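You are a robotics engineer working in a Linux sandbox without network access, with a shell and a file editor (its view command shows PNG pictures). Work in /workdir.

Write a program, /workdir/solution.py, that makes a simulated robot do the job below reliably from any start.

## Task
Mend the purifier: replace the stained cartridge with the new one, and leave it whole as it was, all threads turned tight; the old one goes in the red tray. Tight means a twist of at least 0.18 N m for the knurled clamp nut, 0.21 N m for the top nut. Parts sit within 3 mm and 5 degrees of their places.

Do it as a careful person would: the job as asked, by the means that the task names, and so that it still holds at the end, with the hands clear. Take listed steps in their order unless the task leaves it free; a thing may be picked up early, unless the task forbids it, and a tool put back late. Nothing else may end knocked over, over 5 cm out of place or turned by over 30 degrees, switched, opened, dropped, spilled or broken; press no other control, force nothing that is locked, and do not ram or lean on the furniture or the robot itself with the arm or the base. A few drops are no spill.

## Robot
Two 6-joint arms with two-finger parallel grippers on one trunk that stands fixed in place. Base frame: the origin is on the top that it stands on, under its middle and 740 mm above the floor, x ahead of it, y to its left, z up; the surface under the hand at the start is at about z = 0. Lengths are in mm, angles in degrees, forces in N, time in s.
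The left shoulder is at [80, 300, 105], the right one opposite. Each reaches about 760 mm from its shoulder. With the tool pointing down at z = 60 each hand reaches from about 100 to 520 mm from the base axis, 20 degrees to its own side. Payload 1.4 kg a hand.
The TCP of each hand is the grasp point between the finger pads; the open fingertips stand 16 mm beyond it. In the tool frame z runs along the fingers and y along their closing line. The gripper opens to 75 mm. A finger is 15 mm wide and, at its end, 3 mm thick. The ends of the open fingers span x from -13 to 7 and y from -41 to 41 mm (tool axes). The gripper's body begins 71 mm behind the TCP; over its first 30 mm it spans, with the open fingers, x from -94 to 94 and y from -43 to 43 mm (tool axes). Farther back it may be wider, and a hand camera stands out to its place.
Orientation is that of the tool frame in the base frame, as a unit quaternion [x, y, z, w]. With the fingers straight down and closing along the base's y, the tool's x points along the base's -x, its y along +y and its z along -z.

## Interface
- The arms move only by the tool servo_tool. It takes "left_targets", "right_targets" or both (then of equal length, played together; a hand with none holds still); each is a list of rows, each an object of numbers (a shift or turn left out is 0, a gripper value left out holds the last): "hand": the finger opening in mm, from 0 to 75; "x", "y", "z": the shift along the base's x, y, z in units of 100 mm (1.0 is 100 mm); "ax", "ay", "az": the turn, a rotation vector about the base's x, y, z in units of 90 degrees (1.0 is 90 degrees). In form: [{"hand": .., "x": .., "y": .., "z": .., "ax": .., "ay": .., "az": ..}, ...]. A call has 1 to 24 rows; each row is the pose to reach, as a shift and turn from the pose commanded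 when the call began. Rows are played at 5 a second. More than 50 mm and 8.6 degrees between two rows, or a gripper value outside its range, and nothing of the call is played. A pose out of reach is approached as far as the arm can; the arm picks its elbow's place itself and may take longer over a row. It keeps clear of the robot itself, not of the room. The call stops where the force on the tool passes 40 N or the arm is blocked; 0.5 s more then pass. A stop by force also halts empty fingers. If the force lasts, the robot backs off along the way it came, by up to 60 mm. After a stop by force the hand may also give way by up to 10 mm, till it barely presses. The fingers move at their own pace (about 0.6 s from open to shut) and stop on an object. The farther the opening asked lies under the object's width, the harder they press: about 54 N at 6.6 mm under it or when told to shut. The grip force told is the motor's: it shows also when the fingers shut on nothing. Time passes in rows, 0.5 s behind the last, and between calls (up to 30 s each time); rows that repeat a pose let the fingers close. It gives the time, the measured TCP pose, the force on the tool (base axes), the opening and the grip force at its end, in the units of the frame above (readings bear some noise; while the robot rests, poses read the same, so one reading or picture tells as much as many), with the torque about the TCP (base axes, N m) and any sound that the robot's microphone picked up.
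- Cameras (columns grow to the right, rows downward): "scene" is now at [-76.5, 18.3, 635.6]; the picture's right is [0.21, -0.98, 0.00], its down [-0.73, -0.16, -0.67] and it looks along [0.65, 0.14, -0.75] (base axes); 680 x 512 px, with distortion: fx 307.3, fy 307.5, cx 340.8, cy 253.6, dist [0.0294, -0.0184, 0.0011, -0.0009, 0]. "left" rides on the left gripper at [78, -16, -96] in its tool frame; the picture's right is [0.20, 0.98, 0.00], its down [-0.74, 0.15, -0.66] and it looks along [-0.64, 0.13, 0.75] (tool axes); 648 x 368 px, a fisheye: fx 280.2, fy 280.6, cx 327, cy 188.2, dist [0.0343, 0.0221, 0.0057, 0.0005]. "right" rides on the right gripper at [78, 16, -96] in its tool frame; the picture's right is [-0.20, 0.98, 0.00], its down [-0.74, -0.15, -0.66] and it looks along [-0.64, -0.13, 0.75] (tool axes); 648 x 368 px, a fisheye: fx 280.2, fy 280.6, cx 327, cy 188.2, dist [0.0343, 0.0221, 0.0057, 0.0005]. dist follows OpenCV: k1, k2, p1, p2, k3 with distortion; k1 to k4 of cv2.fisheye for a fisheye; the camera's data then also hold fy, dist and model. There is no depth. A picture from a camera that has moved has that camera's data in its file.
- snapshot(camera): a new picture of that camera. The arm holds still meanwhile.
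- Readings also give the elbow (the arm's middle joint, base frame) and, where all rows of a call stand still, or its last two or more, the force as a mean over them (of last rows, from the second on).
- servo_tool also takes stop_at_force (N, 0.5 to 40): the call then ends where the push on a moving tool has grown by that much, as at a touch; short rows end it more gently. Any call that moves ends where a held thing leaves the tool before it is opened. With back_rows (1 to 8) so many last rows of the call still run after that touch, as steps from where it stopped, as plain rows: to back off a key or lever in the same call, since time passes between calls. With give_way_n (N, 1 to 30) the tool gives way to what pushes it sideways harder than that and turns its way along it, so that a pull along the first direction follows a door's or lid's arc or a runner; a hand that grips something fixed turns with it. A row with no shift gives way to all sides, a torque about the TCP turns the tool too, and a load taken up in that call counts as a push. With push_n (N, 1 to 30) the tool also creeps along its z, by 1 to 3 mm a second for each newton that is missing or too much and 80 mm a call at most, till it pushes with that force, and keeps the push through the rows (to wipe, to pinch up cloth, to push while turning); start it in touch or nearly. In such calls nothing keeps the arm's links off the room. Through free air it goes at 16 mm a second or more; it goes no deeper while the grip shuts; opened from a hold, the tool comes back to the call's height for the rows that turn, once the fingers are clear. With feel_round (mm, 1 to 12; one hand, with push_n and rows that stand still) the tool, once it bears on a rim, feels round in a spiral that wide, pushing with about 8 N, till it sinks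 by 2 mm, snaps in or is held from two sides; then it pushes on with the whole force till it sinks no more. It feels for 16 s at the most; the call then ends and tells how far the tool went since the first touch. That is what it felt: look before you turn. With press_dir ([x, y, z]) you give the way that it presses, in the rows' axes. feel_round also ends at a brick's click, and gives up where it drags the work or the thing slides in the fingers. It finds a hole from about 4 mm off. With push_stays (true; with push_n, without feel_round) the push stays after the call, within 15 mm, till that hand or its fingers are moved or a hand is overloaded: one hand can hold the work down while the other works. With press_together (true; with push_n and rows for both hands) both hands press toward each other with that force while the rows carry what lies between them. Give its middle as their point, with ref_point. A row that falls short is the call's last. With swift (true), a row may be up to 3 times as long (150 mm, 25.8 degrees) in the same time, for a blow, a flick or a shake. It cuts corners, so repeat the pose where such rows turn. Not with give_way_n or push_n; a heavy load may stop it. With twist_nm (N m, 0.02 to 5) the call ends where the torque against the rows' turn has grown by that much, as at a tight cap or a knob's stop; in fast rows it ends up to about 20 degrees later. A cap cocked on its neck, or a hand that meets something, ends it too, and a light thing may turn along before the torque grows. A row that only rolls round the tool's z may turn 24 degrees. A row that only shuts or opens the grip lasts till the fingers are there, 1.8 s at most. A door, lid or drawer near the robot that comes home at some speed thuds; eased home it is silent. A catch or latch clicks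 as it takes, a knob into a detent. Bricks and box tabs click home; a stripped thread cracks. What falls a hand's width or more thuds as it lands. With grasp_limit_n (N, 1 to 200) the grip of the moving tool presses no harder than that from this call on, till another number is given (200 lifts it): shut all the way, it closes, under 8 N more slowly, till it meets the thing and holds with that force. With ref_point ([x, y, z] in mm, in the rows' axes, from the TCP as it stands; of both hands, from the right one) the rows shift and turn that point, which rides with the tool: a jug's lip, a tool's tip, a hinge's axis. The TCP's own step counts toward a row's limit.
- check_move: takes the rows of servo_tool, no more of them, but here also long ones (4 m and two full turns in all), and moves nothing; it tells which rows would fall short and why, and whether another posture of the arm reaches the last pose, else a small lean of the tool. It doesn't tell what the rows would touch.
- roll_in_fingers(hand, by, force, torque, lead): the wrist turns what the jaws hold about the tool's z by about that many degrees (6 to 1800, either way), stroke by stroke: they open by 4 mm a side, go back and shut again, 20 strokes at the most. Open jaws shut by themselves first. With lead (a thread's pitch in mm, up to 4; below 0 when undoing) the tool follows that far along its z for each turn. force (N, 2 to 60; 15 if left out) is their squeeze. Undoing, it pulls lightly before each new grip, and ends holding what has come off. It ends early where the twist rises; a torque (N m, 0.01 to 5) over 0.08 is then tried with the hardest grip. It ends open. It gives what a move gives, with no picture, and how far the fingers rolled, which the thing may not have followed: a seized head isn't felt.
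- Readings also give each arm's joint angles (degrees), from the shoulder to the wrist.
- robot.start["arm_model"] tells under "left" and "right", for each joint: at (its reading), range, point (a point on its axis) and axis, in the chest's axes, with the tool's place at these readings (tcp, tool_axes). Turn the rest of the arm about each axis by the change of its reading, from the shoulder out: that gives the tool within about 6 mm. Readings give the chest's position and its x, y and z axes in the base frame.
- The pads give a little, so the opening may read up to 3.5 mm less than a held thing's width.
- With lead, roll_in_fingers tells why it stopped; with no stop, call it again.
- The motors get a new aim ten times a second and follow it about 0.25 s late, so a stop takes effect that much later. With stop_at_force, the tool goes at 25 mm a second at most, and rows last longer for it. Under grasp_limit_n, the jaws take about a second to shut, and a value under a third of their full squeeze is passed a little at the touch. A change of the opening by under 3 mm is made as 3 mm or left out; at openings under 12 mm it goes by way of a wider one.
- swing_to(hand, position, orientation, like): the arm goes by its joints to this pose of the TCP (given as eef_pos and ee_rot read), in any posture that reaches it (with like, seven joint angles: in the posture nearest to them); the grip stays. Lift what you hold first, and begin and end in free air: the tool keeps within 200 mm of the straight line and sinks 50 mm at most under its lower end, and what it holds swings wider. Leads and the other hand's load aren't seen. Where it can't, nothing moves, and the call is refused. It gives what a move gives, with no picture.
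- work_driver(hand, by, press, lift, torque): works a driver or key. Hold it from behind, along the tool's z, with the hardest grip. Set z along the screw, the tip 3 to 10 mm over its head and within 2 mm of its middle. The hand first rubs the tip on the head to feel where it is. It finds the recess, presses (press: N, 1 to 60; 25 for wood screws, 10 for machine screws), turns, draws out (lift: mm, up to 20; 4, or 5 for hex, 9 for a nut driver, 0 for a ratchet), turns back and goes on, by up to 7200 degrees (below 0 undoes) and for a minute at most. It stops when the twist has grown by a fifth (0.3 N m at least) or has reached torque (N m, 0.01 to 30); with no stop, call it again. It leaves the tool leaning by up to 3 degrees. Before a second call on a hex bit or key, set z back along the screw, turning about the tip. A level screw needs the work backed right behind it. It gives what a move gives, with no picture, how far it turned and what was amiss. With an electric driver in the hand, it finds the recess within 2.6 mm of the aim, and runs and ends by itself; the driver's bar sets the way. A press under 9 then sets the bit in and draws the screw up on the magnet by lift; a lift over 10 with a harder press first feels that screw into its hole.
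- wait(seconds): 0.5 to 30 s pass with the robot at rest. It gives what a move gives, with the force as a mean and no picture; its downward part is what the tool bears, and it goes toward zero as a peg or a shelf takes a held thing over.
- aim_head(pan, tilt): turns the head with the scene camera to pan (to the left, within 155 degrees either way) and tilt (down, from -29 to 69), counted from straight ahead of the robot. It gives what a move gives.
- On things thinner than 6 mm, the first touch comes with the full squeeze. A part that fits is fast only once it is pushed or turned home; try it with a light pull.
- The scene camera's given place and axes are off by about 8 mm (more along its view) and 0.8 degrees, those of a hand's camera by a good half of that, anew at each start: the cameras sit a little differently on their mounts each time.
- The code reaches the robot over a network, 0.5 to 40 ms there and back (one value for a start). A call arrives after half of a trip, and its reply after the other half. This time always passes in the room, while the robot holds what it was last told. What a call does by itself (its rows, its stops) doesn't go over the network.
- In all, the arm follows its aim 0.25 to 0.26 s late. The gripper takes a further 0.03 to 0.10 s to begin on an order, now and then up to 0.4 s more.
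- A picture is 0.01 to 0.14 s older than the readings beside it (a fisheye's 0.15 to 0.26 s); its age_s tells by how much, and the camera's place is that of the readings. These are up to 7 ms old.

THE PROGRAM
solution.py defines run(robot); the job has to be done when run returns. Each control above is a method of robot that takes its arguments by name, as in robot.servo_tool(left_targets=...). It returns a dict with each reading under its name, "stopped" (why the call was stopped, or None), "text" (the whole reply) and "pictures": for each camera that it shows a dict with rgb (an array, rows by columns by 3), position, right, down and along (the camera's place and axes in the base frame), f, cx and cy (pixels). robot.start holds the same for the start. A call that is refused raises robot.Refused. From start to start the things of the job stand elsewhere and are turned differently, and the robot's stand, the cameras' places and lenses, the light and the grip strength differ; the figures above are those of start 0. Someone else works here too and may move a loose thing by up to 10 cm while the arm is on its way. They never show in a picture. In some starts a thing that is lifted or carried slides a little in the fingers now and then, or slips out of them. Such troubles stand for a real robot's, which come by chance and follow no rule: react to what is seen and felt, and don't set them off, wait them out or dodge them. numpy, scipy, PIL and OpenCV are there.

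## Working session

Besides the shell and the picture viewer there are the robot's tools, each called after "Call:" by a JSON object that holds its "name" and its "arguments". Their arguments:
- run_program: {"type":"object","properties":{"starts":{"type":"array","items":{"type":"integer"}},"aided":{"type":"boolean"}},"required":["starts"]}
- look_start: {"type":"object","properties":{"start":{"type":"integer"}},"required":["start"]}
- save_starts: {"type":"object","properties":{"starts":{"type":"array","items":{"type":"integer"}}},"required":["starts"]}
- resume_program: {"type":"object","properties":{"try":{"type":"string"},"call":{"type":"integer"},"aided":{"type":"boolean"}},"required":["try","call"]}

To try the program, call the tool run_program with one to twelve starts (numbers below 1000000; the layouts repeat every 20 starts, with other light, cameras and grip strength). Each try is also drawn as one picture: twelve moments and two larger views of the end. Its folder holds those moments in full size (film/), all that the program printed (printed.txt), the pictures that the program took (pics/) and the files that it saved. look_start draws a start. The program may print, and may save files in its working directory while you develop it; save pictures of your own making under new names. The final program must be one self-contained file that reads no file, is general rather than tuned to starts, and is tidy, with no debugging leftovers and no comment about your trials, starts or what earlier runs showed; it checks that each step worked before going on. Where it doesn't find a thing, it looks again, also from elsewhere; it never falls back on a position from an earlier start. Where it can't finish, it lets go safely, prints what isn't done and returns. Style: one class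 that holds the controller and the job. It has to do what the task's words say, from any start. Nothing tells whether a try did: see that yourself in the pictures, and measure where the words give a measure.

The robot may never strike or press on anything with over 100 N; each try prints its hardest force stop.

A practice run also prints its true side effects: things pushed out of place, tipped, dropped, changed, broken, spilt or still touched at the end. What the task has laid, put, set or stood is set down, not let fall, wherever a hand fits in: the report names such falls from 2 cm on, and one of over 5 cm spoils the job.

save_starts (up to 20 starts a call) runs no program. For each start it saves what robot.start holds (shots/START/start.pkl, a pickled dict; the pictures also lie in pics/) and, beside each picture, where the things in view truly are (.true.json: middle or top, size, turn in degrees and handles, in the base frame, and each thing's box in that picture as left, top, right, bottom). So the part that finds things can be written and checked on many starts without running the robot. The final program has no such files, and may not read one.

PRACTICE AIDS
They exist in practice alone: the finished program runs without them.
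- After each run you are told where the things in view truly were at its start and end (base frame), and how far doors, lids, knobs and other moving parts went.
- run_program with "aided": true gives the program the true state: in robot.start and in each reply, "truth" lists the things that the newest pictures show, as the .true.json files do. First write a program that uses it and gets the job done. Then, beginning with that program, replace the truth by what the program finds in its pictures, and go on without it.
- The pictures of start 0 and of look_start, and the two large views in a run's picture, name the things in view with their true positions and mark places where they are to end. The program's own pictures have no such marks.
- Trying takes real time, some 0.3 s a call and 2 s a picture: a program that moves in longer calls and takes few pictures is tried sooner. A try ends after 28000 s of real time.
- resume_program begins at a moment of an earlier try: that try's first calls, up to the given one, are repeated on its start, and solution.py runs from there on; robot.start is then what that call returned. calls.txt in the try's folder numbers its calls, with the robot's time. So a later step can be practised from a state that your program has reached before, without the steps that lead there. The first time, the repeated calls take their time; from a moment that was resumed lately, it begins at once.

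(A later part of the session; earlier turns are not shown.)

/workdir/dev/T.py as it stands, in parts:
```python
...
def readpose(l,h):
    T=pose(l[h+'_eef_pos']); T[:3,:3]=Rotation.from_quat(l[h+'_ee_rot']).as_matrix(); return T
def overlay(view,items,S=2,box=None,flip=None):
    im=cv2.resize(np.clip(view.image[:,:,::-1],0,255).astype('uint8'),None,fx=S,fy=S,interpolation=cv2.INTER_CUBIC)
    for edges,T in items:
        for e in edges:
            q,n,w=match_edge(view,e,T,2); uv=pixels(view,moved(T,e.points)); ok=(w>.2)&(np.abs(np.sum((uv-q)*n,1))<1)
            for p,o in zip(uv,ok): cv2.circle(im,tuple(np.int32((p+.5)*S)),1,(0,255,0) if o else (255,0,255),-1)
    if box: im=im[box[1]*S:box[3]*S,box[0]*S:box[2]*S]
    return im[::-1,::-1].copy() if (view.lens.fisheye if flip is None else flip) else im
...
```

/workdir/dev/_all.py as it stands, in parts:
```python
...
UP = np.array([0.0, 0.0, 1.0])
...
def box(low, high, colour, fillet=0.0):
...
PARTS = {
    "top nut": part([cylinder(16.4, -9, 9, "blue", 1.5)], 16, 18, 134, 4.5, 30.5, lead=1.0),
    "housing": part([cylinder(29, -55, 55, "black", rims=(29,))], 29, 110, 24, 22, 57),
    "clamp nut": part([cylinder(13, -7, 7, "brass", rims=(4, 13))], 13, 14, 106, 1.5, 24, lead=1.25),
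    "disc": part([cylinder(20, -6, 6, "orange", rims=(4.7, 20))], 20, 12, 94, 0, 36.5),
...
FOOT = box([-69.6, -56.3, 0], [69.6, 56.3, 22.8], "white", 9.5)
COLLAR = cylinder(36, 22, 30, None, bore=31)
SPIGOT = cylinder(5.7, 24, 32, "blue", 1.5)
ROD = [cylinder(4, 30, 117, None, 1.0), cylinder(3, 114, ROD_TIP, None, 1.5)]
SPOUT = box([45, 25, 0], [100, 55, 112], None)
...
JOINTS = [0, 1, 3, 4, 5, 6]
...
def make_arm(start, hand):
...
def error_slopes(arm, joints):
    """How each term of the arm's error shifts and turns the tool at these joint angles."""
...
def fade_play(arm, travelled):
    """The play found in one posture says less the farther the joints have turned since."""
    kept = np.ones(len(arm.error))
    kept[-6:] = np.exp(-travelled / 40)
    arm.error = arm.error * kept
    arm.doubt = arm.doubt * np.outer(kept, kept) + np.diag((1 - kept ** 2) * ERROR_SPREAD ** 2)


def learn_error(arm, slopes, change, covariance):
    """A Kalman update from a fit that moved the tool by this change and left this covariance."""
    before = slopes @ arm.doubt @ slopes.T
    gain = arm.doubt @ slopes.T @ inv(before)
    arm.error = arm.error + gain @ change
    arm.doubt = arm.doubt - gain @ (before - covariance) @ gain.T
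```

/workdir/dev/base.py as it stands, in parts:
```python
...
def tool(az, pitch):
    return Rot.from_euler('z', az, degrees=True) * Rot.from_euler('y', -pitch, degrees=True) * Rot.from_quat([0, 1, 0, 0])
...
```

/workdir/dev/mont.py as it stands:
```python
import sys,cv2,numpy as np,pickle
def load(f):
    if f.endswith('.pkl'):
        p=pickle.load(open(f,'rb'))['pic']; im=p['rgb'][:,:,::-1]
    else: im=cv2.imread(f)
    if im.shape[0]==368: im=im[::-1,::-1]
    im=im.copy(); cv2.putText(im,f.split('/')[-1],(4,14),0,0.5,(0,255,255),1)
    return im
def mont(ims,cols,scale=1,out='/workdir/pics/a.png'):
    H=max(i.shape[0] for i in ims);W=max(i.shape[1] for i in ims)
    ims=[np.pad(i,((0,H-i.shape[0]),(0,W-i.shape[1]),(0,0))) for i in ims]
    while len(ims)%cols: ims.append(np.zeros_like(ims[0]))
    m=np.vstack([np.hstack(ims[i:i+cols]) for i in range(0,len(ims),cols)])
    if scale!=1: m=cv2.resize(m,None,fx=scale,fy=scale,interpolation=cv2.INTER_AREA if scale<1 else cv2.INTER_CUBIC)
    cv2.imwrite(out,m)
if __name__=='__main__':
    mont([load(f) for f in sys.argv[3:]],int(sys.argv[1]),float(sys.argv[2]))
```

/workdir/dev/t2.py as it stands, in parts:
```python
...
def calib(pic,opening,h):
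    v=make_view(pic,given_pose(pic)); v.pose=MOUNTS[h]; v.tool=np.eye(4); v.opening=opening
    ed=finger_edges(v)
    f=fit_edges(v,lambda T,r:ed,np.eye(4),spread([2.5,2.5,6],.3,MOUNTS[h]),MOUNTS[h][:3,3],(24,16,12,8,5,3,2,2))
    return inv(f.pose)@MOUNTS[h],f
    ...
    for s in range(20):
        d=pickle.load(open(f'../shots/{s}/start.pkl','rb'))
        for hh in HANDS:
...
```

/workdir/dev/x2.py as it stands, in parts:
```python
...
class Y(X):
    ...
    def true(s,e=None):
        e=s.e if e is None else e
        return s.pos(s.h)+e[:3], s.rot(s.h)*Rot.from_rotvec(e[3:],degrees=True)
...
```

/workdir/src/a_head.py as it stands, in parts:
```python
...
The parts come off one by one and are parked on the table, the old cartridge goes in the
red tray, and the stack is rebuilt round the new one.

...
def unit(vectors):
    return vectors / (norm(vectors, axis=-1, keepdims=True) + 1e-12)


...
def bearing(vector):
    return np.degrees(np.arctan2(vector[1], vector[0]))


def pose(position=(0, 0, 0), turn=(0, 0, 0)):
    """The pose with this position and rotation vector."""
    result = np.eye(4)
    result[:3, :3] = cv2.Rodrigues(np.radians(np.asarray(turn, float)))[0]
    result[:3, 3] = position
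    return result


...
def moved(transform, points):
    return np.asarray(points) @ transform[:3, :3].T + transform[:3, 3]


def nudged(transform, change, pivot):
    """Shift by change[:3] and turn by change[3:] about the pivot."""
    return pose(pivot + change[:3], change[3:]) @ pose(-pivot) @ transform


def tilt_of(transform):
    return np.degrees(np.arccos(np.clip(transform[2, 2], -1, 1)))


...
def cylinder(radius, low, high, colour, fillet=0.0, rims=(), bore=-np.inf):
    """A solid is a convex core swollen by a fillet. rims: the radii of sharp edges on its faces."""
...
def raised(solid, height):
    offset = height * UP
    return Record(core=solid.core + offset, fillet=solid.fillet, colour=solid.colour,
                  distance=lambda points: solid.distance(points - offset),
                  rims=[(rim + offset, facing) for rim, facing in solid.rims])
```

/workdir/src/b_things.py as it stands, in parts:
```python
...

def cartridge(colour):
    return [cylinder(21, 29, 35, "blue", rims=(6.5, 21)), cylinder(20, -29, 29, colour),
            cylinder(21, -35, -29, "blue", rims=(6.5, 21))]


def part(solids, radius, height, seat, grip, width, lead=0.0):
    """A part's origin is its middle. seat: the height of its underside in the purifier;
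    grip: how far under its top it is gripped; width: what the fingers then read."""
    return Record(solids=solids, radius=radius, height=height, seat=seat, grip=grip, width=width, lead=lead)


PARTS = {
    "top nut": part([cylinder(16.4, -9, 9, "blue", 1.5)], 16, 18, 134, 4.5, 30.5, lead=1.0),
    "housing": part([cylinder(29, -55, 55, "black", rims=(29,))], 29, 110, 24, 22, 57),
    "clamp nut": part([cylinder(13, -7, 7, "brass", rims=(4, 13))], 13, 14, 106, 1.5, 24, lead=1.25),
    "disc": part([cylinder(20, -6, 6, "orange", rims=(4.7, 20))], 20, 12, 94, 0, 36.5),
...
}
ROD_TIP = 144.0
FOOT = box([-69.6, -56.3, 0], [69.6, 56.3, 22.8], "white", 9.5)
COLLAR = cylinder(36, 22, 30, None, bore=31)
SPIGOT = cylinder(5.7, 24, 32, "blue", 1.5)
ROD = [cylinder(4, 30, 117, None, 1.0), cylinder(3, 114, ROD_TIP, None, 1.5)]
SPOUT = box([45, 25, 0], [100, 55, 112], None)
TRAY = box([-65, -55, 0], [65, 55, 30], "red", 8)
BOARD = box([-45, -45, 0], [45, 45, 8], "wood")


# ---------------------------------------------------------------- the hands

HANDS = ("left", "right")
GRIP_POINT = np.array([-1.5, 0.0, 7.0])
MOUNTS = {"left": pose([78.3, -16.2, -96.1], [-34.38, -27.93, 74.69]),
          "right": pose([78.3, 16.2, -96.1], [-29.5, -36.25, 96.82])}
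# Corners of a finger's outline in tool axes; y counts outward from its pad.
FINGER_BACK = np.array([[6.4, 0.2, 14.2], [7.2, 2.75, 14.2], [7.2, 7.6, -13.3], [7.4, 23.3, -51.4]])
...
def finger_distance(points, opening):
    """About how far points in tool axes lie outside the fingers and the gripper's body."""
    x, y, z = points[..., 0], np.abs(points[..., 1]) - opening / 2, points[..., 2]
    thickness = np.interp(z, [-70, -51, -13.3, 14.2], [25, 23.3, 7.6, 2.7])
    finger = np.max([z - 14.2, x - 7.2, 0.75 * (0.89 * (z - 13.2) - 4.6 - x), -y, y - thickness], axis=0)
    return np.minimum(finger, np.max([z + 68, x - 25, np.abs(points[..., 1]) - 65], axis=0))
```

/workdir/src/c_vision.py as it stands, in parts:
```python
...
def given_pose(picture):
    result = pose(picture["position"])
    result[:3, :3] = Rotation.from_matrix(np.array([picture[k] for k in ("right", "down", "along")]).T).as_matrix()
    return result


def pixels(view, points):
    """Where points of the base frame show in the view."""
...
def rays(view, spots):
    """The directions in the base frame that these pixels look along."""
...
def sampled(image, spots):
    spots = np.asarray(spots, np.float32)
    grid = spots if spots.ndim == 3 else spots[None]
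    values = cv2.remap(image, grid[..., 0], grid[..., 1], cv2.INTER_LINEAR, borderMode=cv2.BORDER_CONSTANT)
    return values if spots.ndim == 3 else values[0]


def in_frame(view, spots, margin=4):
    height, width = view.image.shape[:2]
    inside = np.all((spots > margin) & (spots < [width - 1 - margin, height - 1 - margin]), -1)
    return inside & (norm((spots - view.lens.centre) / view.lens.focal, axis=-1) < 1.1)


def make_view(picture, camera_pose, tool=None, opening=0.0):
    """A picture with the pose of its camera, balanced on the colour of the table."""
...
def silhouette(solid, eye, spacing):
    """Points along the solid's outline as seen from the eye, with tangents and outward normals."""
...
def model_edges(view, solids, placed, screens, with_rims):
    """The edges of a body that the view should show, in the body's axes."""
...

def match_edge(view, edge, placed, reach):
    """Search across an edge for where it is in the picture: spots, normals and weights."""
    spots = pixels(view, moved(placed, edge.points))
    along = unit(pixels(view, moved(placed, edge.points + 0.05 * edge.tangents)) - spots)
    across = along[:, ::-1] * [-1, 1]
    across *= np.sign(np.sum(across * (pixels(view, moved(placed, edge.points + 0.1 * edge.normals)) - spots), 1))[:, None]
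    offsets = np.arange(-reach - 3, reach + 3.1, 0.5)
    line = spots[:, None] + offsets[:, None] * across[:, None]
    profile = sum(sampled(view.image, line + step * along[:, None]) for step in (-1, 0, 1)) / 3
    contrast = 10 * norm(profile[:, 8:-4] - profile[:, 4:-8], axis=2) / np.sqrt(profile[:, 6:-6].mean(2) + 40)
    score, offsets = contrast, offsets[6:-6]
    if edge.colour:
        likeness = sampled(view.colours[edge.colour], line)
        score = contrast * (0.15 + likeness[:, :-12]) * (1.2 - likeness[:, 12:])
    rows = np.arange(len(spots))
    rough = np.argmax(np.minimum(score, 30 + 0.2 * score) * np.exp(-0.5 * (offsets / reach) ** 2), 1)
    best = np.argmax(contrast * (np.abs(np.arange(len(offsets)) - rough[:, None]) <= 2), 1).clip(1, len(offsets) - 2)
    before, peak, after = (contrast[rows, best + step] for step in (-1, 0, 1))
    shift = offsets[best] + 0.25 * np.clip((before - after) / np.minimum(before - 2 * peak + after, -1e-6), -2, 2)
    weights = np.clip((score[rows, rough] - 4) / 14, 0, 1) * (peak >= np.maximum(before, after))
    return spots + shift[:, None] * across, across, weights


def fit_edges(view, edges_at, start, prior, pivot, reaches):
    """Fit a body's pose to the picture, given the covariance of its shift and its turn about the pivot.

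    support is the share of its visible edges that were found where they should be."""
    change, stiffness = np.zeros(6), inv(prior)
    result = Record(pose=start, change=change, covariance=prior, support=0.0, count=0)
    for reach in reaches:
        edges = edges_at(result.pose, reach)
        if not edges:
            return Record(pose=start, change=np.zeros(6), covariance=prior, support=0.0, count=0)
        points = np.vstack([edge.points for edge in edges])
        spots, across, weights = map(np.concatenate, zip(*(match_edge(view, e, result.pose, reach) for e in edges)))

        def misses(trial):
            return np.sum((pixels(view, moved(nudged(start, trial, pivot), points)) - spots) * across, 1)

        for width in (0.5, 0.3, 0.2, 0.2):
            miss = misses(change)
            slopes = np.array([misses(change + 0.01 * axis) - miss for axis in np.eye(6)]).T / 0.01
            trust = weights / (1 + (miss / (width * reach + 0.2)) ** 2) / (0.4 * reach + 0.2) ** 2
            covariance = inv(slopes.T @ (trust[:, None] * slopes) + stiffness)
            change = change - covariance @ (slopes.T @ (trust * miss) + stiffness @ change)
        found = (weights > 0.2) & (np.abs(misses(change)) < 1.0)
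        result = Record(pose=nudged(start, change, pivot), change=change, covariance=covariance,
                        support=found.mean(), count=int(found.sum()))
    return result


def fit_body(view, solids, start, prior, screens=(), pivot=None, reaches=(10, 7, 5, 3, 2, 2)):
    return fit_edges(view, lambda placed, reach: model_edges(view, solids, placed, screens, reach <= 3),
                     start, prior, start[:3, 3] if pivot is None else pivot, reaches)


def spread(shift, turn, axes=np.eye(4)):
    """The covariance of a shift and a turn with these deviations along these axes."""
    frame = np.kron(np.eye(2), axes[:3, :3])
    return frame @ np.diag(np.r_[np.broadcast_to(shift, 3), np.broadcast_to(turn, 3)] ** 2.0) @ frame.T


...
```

View /workdir/pics/a.png

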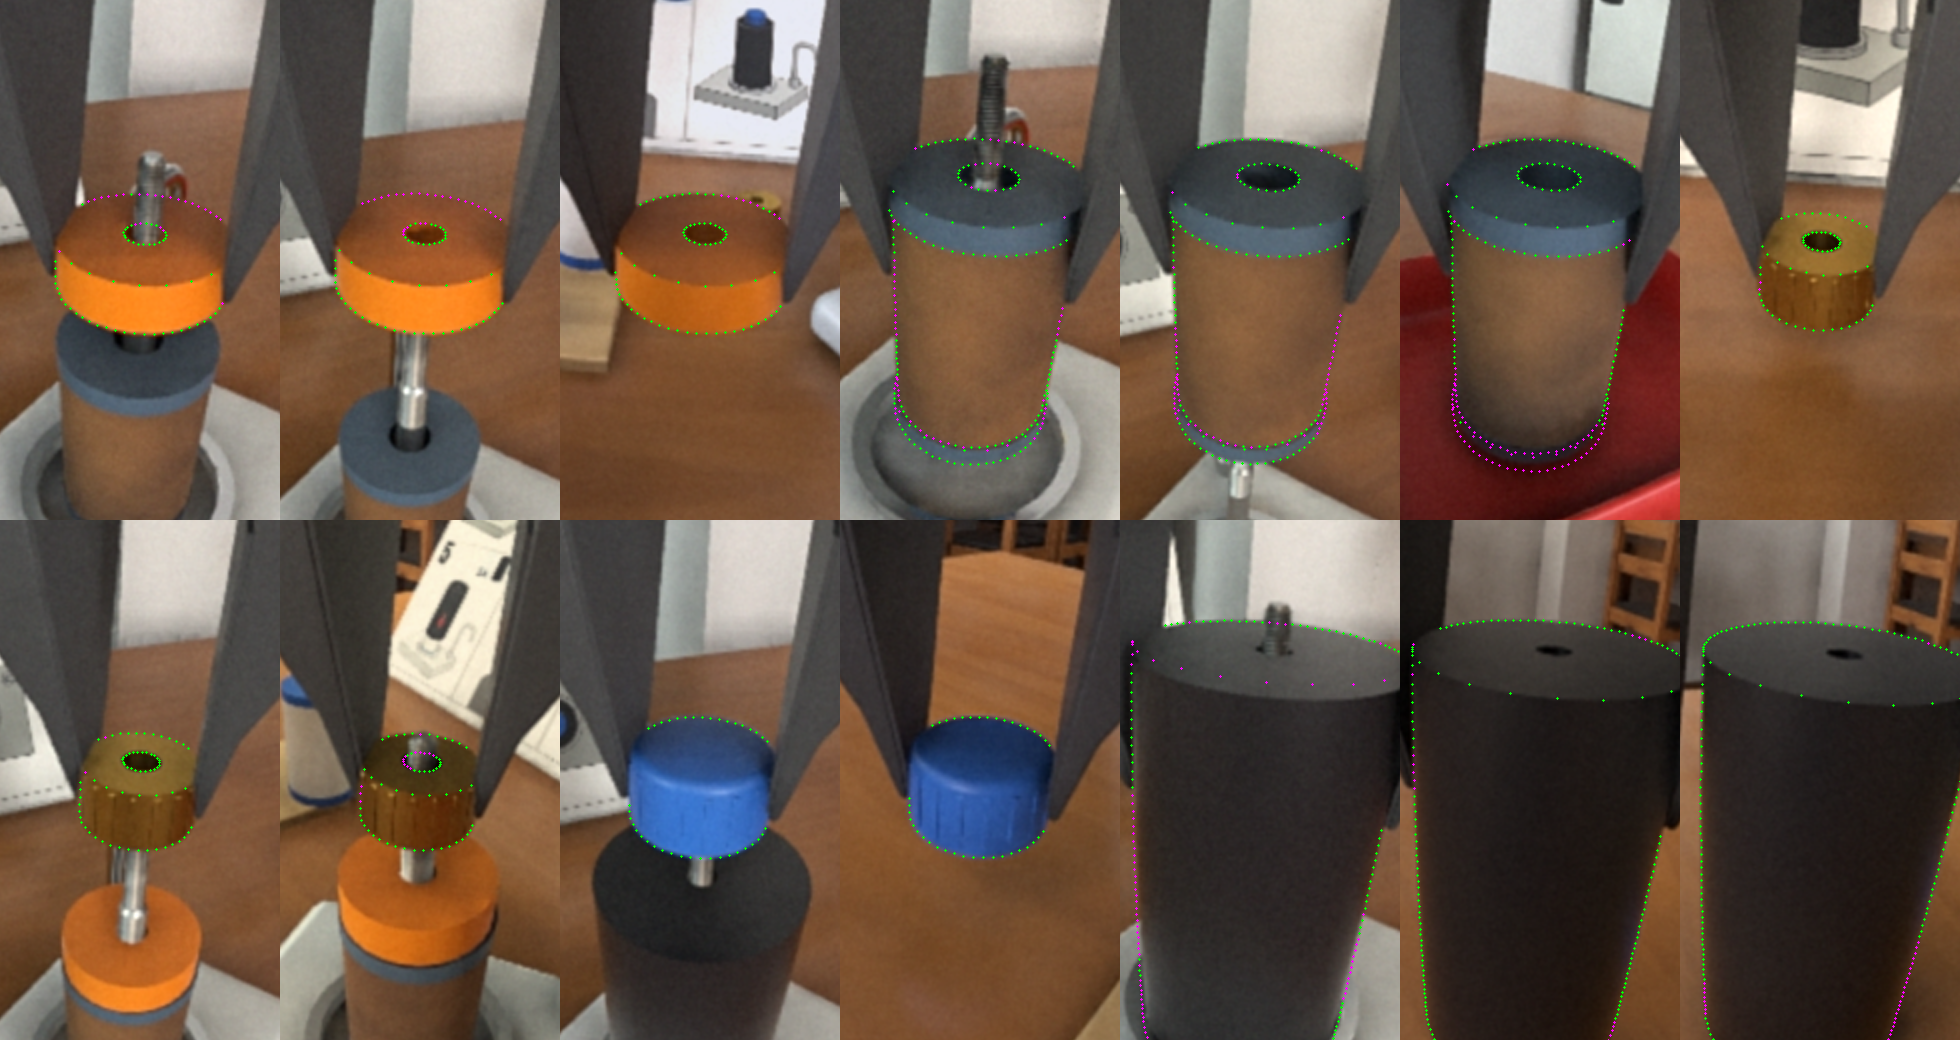

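```bash
cd /workdir/dev; cat > t4.py <<'E'
from T import *
from t2 import calib
st=pickle.load(open('../shots/0/start.pkl','rb')); h='left'
mount,f=calib(st['pictures'][h],75,h)
arm=make_arm(st,h); P=pose([282,131,0],[0,0,-60]); q0=None
files=[(f'004_start0/v{k}',5) for k in range(11)]+[(f'008_start0/f{k}',3) for k in range(3)]+[('009_start0/g0',3),('010_start0/h0',2),('010_start0/i0',1)]+[(f'010_start0/k{k}',0) for k in range(0,19,2)]
rows=[];keys={}
for vi,(fn,n) in enumerate(files):
    d=pickle.load(open(f'../runs/{fn}.pkl','rb')); l=d['last']; q=np.array(l[h+'_joint angles'])[JOINTS]
    if q0 is not None: fade_play(arm,norm(q-q0))
    q0=q; H=error_slopes(arm,q); R=readpose(l,h); tool=nudged(R,H@arm.error,R[:3,3])
    v=make_view(d['pic'],tool@mount,tool,l[h+'_gripper_width'])
    names=['old cartridge','disc','clamp nut','housing','top nut'][:n]
    S={'foot':FOOT,'collar':COLLAR,'spigot':SPIGOT,'rod8':ROD[0],'rod6':ROD[1]}
    for k in names:
        for j,s in enumerate(PARTS[k].solids): S[k+str(j)]=raised(s,PARTS[k].seat+PARTS[k].height/2)
    f=fit_body(v,list(S.values()),P,H@arm.doubt@H.T,[(P,[SPOUT])],tool[:3,3],(24,16,10,7,5,3,2,2) if vi==0 else (10,7,5,3,2,2))
    learn_error(arm,H,-f.change,f.covariance)
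    for k,s in S.items():
        for e in model_edges(v,[s],f.pose,[(P,[SPOUT]),(f.pose,[o for o in S.values() if o is not s])],True):
            qq,nn,w=match_edge(v,e,f.pose,2.5); W=moved(f.pose,e.points); uv=pixels(v,W); r=np.sum((uv-qq)*nn,1)
            J=np.array([np.sum((pixels(v,moved(nudged(f.pose,.01*a,tool[:3,3]),e.points))-uv)*nn,1)/.01 for a in np.eye(6)]).T
            g=lambda D: np.sum((pixels(v,moved(f.pose,e.points+.01*D))-uv)*nn,1)/.01
            out=unit(e.points*[1,1,0]); top=e.points[:,2]>s.core[:,2].mean(); hole=np.hypot(*e.points[:,:2].T)<.6*np.hypot(*s.core[0,:2])
            for i in range(len(r)):
                D={}
                if k=='foot':
                    D={'foot x':g(np.sign(e.points)*[1,0,0])[i],'foot y':g(np.sign(e.points)*[0,1,0])[i],'foot fillet':g(e.normals-np.sign(e.normals))[i]}
                    if top[i]: D['foot top']=g(UP)[i]
                else: D={k+(' hole' if hole[i] else ' r'):g(out)[i],k+(' top' if top[i] else ' low'):g(UP)[i]}
                for a in D: keys.setdefault(a,len(keys))
                rows.append((vi,J[i],D,r[i],w[i]))
A=np.zeros((len(rows),len(keys)+6*len(files))); b=np.array([r[3] for r in rows]); w=np.array([r[4] for r in rows])
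for i,(vi,J,D,r,_) in enumerate(rows):
    A[i,len(keys)+6*vi:][:6]=J
    for a in D: A[i,keys[a]]=D[a]
sig=np.array([.1 if k in('housing0 top','housing0 r','old cartridge0 top','disc0 top','clamp nut0 top','old cartridge0 r','disc0 r') else 1.5 for k in keys]+[2,2,2,.5,.5,.5]*len(files))
x=np.zeros(A.shape[1])
for it in range(10):
    t=w/(1+((A@x+b)/.6)**2)/.8**2; C=inv(A.T@(t[:,None]*A)+np.diag(sig**-2.)); x=-C@A.T@(t*b)
for k in sorted(keys):
    if C[keys[k],keys[k]]<1: print(f'{k} {x[keys[k]]:+.2f} ({C[keys[k],keys[k]]**.5:.2f})',end=' | ')
E
python t4.py
```

```text
clamp nut0 hole +0.19 (0.08) | clamp nut0 low -0.03 (0.14) | clamp nut0 r +0.14 (0.06) | clamp nut0 top -0.03 (0.07) | collar low +0.02 (0.16) | collar r -0.55 (0.06) | collar top -0.56 (0.18) | disc0 hole -0.01 (0.13) | disc0 low -0.50 (0.10) | disc0 r +0.14 (0.05) | disc0 top -0.04 (0.07) | foot fillet -0.41 (0.32) | foot top +0.01 (0.31) | foot x -0.27 (0.12) | foot y -0.15 (0.08) | housing0 low -0.30 (0.78) | housing0 r +0.01 (0.05) | housing0 top +0.11 (0.09) | old cartridge0 hole -0.29 (0.12) | old cartridge0 low -0.64 (0.11) | old cartridge0 r -0.07 (0.05) | old cartridge0 top -0.03 (0.08) | old cartridge1 low -0.92 (0.22) | old cartridge1 r +0.70 (0.05) | old cartridge2 low -1.92 (0.33) | old cartridge2 r -0.35 (0.18) | old cartridge2 top -1.11 (0.40) | rod6 low -0.94 (0.28) | rod6 r -0.39 (0.03) | rod6 top +0.17 (0.18) | rod8 low -0.60 (0.30) | rod8 r -0.12 (0.03) | rod8 top +0.25 (0.33) | spigot low -2.21 (0.35) | spigot r +0.04 (0.09) | spigot top -1.11 (0.96) | top nut0 low -0.43 (0.13) | top nut0 r +0.05 (0.05) | top nut0 top -0.35 (0.12) | 
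```

```bash
cd /workdir/src; python - <<'E'
s=open('b_things.py').read()
a=s.index('def cartridge'); b=s.index('# ---------------------------------------------------------------- the hands')
s=s[:a]+'''def cartridge(colour):
    return [cylinder(21, 28.4, 35, "blue", rims=(6.2, 21)), cylinder(20.7, -28.4, 28.4, colour),
            cylinder(21, -35, -28.4, "blue", rims=(6.2, 21))]


def part(solids, radius, height, seat, grip, width, lead=0.0):
    """A part's origin is its middle. seat: the height of its underside in the purifier; grip: how far
    under its top it is gripped; width: what the fingers then read; lead: the pitch of its thread."""
    return Record(solids=solids, radius=radius, height=height, seat=seat, grip=grip, width=width, lead=lead)


PARTS = {
    "top nut": part([cylinder(16.45, -9, 9, "blue", 1.5)], 16, 18, 134, 4.5, 30.5, lead=1.0),
    "housing": part([cylinder(29, -55, 55, "black", rims=(4, 29))], 29, 110, 24, 18, 57),
    "clamp nut": part([cylinder(13.15, -7, 7, "brass", rims=(4.2, 13.15))], 13, 14, 106, 2, 24, lead=1.25),
    "disc": part([cylinder(20.1, -6.3, 6, "orange", rims=(4.7, 20.1))], 20, 12, 94, 0, 36.5),
    "old cartridge": part(cartridge("table"), 21, 70, 24, 14, 38),
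    "new cartridge": part(cartridge("white"), 21, 70, 24, 14, 38),
}
ROD_TIP = 144.0
FOOT = box([-69.3, -56.15, 0], [69.3, 56.15, 22.8], "white", 9.1)
FRAME = [FOOT, cylinder(35.5, 22, 29.5, None, bore=31), cylinder(5.7, 22, 31, "blue", 1.5),
         cylinder(3.9, 30, 117, None, 1.0), cylinder(2.65, 113, ROD_TIP, None, 1.3)]
# The foot's outline doesn't tell at which end the spout is, so both ends are kept clear.
SPOUTS = [box([45, 25, 0], [100, 55, 112], None), box([-100, -55, 0], [-45, -25, 112], None)]
TRAY, TRAY_FLOOR = [box([-65, -55, 0], [65, 55, 30], "red", 8)], 4.0
LEAFLET, LEAFLET_LEAN = [box([0, -240, -60], [80, 240, 330], "white")], 36.0
MAST = [cylinder(50, 0, 700, None)]


def seated(name):
    """The solids of a part at its place in the purifier."""
    return [raised(solid, PARTS[name].seat + PARTS[name].height / 2) for solid in PARTS[name].solids]


'''+s[b:]
open('b_things.py','w').write(s)
s=open('c_vision.py').read()
s=s.replace('''def fit_edges(view''','''def match_shift(view, edges, placed, reach):
    """Like match_edge for a body that may be far off: all its edges are slid together."""
    spots, across = map(np.concatenate, zip(*(projected_edge(view, edge, placed) for edge in edges)))
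    shifts = np.mgrid[-reach:reach + 1:2, -reach:reach + 1:2].reshape(2, -1).T
    score = np.zeros(len(shifts))
    for edge in edges:
        if edge.colour not in (None, "table"):
            own, outward = projected_edge(view, edge, placed)
            inside, outside = (sampled(view.colours[edge.colour], shifts[:, None] + own + side * outward)
                               for side in (-4, 4))
            score += np.sum(inside * (1.2 - outside), 1)
    best = shifts[np.argmax((score + 1) * (1 - 0.2 * np.sum(shifts ** 2, 1) / reach ** 2))]
    return spots + best, across, np.full(len(spots), 20.0)


def fit_edges(view''')
s=s.replace('''def match_edge(view, edge, placed, reach):
    """Search across an edge for where it is in the picture: spots, normals and weights."""
    spots = pixels(view, moved(placed, edge.points))
    along = unit(pixels(view, moved(placed, edge.points + 0.05 * edge.tangents)) - spots)
    across = along[:, ::-1] * [-1, 1]
    across *= np.sign(np.sum(across * (pixels(view, moved(placed, edge.points + 0.1 * edge.normals)) - spots), 1))[:, None]
''','''def projected_edge(view, edge, placed):
    """An edge's pixels and its outward normals in the picture."""
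    spots, ahead, beside = (pixels(view, moved(placed, edge.points + 0.1 * step))
                            for step in (0, edge.tangents, edge.normals))
    across = unit(ahead - spots)[:, ::-1] * [-1, 1]
    return spots, across * np.sign(np.sum(across * (beside - spots), 1))[:, None]


def match_edge(view, edge, placed, reach):
    """Search across an edge for where it is in the picture: spots, normals and weights."""
    spots, across = projected_edge(view, edge, placed)
    along = across[:, ::-1] * [-1, 1]
''')
s=s.replace('''        spots, across, weights = map(np.concatenate, zip(*(match_edge(view, e, result.pose, reach) for e in edges)))
''','''        if reach > 12:
            spots, across, weights = match_shift(view, edges, result.pose, reach)
        else:
            matches = [match_edge(view, edge, result.pose, reach) for edge in edges]
            spots, across, weights = map(np.concatenate, zip(*matches))
''')
s=s.replace('reaches=(10, 7, 5, 3, 2, 2)):','reaches=(20, 9, 6, 4, 3, 2, 2)):').replace('screens, reach <= 3)','screens, reach <= 6)')
open('c_vision.py','w').write(s)
E
cat > d_find.py <<'E'

# ---------------------------------------------------------------- finding things

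def outlines(view, solids, placed):
    """The solids' outlines in the picture with their colours, the farthest first."""
    eye = moved(inv(placed), view.pose[:3, 3])
    ordered = sorted(solids, key=lambda solid: -norm(solid.core.mean(0) - eye))
    return [(pixels(view, moved(placed, silhouette(solid, eye, 3.0)[0])), solid.colour) for solid in ordered]


def open_pixels(view, screens):
    """A mask of the pixels that show neither the hand's own fingers nor one of the screens."""
    height, width = view.image.shape[:2]
    spots = np.mgrid[0:height:4, 0:width:4][::-1].reshape(2, -1).T + 1.5
    clear = in_frame(view, spots, 0)
    if view.tool is not None:
        path = view.pose[:3, 3] + rays(view, spots)[:, None] * np.arange(50, 180, 3.0)[:, None]
        clear &= finger_distance(moved(inv(view.tool), path), view.opening).min(1) > 1.5
    mask = np.kron(clear.reshape(-(-height // 4), -1), np.ones((4, 4))).astype(np.uint8)[:height, :width].copy()
    for placed, solids in screens:
        if (placed[:3, 3] - view.pose[:3, 3]) @ view.pose[:3, 2] > 30:
            for outline, _ in outlines(view, solids, placed):
                cv2.fillPoly(mask, [np.int32(np.round(outline))], 0)
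    return mask > 0


def resemblance(view, solids, placed, usable):
    """From 0 to 1, how well the colours in and round the body's outline agree with it."""
    drawn = outlines(view, solids, placed)
    corners = np.vstack([outline for outline, _ in drawn])
    rim = int(np.clip(0.12 * np.ptp(corners, axis=0).min(), 2, 12))
    left, top = np.maximum(np.floor(corners.min(0)).astype(int) - rim - 1, 0)
    right, bottom = np.maximum(np.ceil(corners.max(0)).astype(int) + rim + 2, 0)
    window = np.s_[top:bottom, left:right]
    labels = np.zeros(usable[window].shape, np.uint8)
    if not labels.size:
        return 0.0
    for label, (outline, _) in enumerate(drawn, 1):
        cv2.fillPoly(labels, [np.int32((outline - [left, top]) * 16)], label, shift=4)
    scores, areas = [], []
    for label, (_, colour) in enumerate(drawn, 1):
        inside = (labels == label) & usable[window]
        if colour and inside.sum() > 5:
            around = cv2.dilate(inside.astype(np.uint8), np.ones((2 * rim + 1,) * 2)) > 0
            around &= (labels == 0) & usable[window]
            likeness = view.colours[colour][window]
            spill = likeness[around].mean() if around.any() and colour != "table" else 0.0
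            scores.append(likeness[inside].mean() * (1 - 0.8 * spill))
            areas.append(inside.sum())
    whole = cv2.contourArea(cv2.convexHull(corners.astype(np.float32)))
    return np.average(scores, weights=np.sqrt(areas)) * min(1.0, 1.8 * sum(areas) / whole) if scores else 0.0


def stances_of(name):
    """The poses that a part can rest in on a level top."""
    size = PARTS[name]
    lying = [pose(size.radius * UP, [0, 0, yaw]) @ pose(turn=[0, 90, 0]) for yaw in range(0, 360, 15)]
    return [pose(size.height / 2 * UP), *lying]


def find_body(view, solids, stances, floor_at, screens=()):
    """Fit the body to each patch that has the colour of its first solid; the fits, the best first.

    floor_at gives the height that the body would rest on at a place, or None where it can't be."""
    usable, eye, key = open_pixels(view, screens), view.pose[:3, 3], solids[0]
    mask = ((view.colours[key.colour] > 0.45) & usable).astype(np.uint8)
    _, _, sizes, middles = cv2.connectedComponentsWithStats(cv2.morphologyEx(mask, cv2.MORPH_OPEN, np.ones((2, 2))))
    guesses = []
    for area, ray in zip(sizes[1:, cv2.CC_STAT_AREA], rays(view, middles)[1:]):
        trials = []
        for stance in stances if ray[2] < -0.2 else []:
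            middle = moved(stance, key.core.mean(0))
            floor = floor_at(eye + ray * (middle[2] - eye[2]) / ray[2])
            if floor is not None:
                distance = (middle[2] + floor - eye[2]) / ray[2]
                placed = pose(eye + ray * distance - middle) @ stance
                if 0.06 < area / (np.ptp(key.core, axis=0).max() * view.lens.focal[0] / distance) ** 2 < 3:
                    trials.append((resemblance(view, solids, placed, usable), placed))
        guesses += sorted(trials, key=lambda trial: -trial[0])[:2]
    fits = []
    for score, placed in sorted(guesses, key=lambda guess: -guess[0])[:4]:
        if score > 0.15:
            scale = np.ptp(key.core, axis=0).max() * view.lens.focal[0] / norm(placed[:3, 3] - eye)
            reaches = [reach for reach in (12, 9, 6) if reach < scale / 3] + [4, 3, 2, 2]
            fit = fit_body(view, solids, placed, spread([15, 15, 4], [0.7, 0.7, 12]), screens, reaches=reaches)
            fit.score = resemblance(view, solids, fit.pose, usable) * min(1.0, 0.4 + fit.support)
            fits.append(fit)
    return sorted(fits, key=lambda fit: -fit.score)


def find_leaflet(view):
    """The pose of the leaning leaflet, from the nearest long line between table and white, or None."""
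    along = np.arange(-205, 206, 10.0)
    fronts, middles = np.mgrid[330:580:5, -400:451:25].reshape(2, -1)
    found = []
    for yaw in range(-24, 25, 2):
        def shown(colour, back, height):
            line = moved(pose(turn=[0, 0, yaw]), np.c_[np.full_like(along, back), along, np.full_like(along, height)])
            return sampled(view.colours[colour], pixels(view, np.c_[fronts, middles, 0 * fronts][:, None] + line))

        scores = np.mean(shown("table", -9, 0) * shown("white", 5, 7) * (0.5 + 0.5 * shown("white", 110, 150)), 1)
        found += [(score, front, middle, yaw) for score, front, middle in zip(scores, fronts, middles) if score > 0.35]
    if not found:
        return None
    _, front, middle, yaw = max(found, key=lambda line: line[0] - line[1] / 600)
    return pose([front, middle, 0], [0, 0, yaw]) @ pose(turn=[0, LEAFLET_LEAN, 0])


def bare_table(view, points, screens=()):
    """Which points of the table the view shows as bare, and which it shows at all."""
    spots = pixels(view, points)
    seen = sampled(open_pixels(view, screens).astype(np.float32), spots) > 0.9
    return seen & (sampled(view.colours["table"], spots) > 0.4), seen

E
cd ../dev; cat > t5.py <<'E'
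from T import *
from t2 import calib
ims=[]
floor=lambda p: 0. if 80<p[0]<560 and abs(p[1])<560 else None
for s in range(20):
    d=pickle.load(open(f'../shots/{s}/start.pkl','rb')); T={}
    for f in glob.glob(f'../shots/{s}/pics/*.true.json'):
        for t in json.load(open(f))['things']: T[t['name']]=t
    pic=d['pictures']['scene']; t0=time.time(); v=make_view(pic,given_pose(pic)); out=f'{s}'; items=[]
    def rep(name,solids,fits,z=None):
        global out
        if not fits: out+=f' {name} none'; return
        f=fits[0]; e=f.pose[:3,3]-T[name]['centre']; 
        others=[g.score for g in fits if norm(g.pose[:3,3]-f.pose[:3,3])>15]
        out+=f' | {name[:4]} {e[:2].round().astype(int)} s{f.score:.2f}/{max(others+[0]):.2f}'
        if name!='new cartridge': out+=f' y{(bearing(f.pose[:3,0])-T[name]["yaw"]+90)%180-90:.1f}'
        elif tilt_of(f.pose)>45: out+=f' y{(bearing(f.pose[:3,2])-T[name]["yaw"])%180-90:.1f}'
        items.append((model_edges(v,solids,f.pose,[],False),f.pose)); return f
    S=seated('top nut')+seated('housing')+[FOOT]
    p=rep('top nut',S,find_body(v,S,[pose(turn=[0,0,y]) for y in range(0,180,15)],floor))
    L=find_leaflet(v); t=T['purifier leaflet']; a=np.radians(t['yaw']+90); Lt=np.array(t['centre'])-96*np.array([np.cos(a),np.sin(a),0])
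    out+=f' | leaf {((L[:3,3]-Lt)@pose(turn=[0,0,t["yaw"]+90])[:3,:3])[:2].round()} {bearing(L[:3,1])-t["yaw"]-180:.0f}' if L is not None else ' no leaflet'
    fl=lambda q: None if floor(q) is None or moved(inv(L),q*[1,1,0])[0]>0 and abs(moved(inv(L),q)[1])<260 else 2.
    rep('red tray',TRAY,find_body(v,TRAY,[pose(turn=[0,0,y]) for y in range(0,180,15)],fl))
    rep('new cartridge',PARTS['new cartridge'].solids,find_body(v,PARTS['new cartridge'].solids,stances_of('new cartridge'),fl,[(p.pose,S)]))
    print(out,round(time.time()-t0,1))
    if s in (1,5,8,9,16,17): ims.append(overlay(v,items,2,(150,180,520,380)))
mont(ims,2)
E
python t5.py
```

```text
0 | top  [11 -7] s0.88/0.10 y-0.6 | leaf [  8. -21.] 0 | red  [  5 -10] s0.94/0.00 y-0.9 | new  [13 -5] s0.70/0.28 1.0
1 | top  [-1  0] s0.84/0.21 y2.7 | leaf [-11.  -3.] -1 | red  [-3  5] s0.93/0.00 y-2.3 | new  [ -4 -15] s0.70/0.00 y-0.3 1.3
2 | top  [16  9] s0.86/0.12 y0.6 | leaf [ 7. -3.] 1 | red  [14 13] s0.97/0.00 y1.0 | new  [11 10] s0.73/0.26 1.0
3 | top  [ 21 -10] s0.87/0.14 y-0.6 | leaf [21. -3.] -1 | red  [ 10 -12] s0.95/0.00 y-0.3 | new  [ 19 -13] s0.72/0.00 y0.2 1.0
4 | top  [12  2] s0.89/0.16 y-0.1 | leaf [ 8. 33.] 0 | red  [9 2] s0.92/0.00 y0.0 | new  [12  6] s0.73/0.23 1.0
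5 | top  [14  4] s0.86/0.18 y-0.6 | leaf [  8. -41.] -3 | red  [3 7] s0.97/0.00 y-1.4 | new  [62 50] s0.20/0.19 y36.0 0.9
6 | top  [16  3] s0.87/0.19 y-0.5 | leaf [ 20. -29.] 0 | red  [14 -2] s0.94/0.00 y-0.5 | new  [23  9] s0.72/0.25 1.0
7 | top  [ 3 13] s0.88/0.25 y0.3 | leaf [ 1. 10.] 1 | red  [-2 13] s0.96/0.00 y-0.1 | new  [ 0 16] s0.76/0.24 1.0
8 | top  [ 6 15] s0.87/0.16 y0.8 | leaf [ -1. -10.] 1 | red  [-1 10] s0.94/0.00 y-1.2 | new  [-11  18] s0.28/0.00 y20.5 1.0
9 | top  [15 -3] s0.87/0.20 y0.8 | leaf [7. 1.] -1 | red  [ 1 12] s0.57/0.47 y-87.8 | new  [12 -3] s0.76/0.00 1.1
10 | top  [ 9 -6] s0.81/0.16 y0.6 | leaf [  1. -15.] -1 | red  [ 1 -5] s0.95/0.00 y-2.5 | new  [ 9 -7] s0.68/0.28 1.0
11 | top  [-7 -2] s0.86/0.20 y-0.7 | leaf [-5. -7.] 0 | red  [-15  -5] s0.96/0.00 y-0.3 | new  [-2  1] s0.76/0.19 1.0
12 | top  [-3  5] s0.87/0.18 y0.9 | leaf [-13.  13.] 0 | red  [-3  6] s0.95/0.00 y-0.1 | new  [-11   4] s0.72/0.00 y1.3 1.2
13 | top  [14 -3] s0.88/0.19 y-0.0 | leaf [ 10. -20.] 0 | red  [6 1] s0.95/0.00 y-1.1 | new  [ 6 -5] s0.79/0.23 y-0.2 1.2
14 | top  [ 6 -7] s0.88/0.21 y-0.1 | leaf [-0. 11.] -1 | red  [-3 -3] s0.95/0.00 y-0.2 | new  [-1 -9] s0.79/0.00 y-0.8 1.2
15 | top  [ 3 -3] s0.88/0.22 y-0.2 | leaf [ 1. -6.] -1 | red  [-1 -3] s0.93/0.00 y-0.1 | new  [4 0] s0.75/0.24 1.0
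16 | top  [ 3 13] s0.89/0.19 y-1.2 | leaf [7. 5.] -2 | red  [-16  16] s0.38/0.26 y87.0 | new  [14 18] s0.76/0.21 1.1
17 | top  [ 3 -1] s0.88/0.18 y-0.4 | leaf [ 1. -8.] 1 | red  [-5 -5] s0.94/0.00 y0.8 | new  [-3 -6] s0.74/0.00 y0.1 1.0
18 | top  [13 11] s0.86/0.14 y0.2 | leaf [10. 25.] 0 | red  [11 12] s0.93/0.00 y0.1 | new  [13 14] s0.70/0.28 1.0
19 | top  [3 4] s0.87/0.12 y-0.1 | leaf [-9.  5.] 0 | red  [-6  6] s0.97/0.00 y-0.0 | new  [0 3] s0.75/0.17 1.1
```

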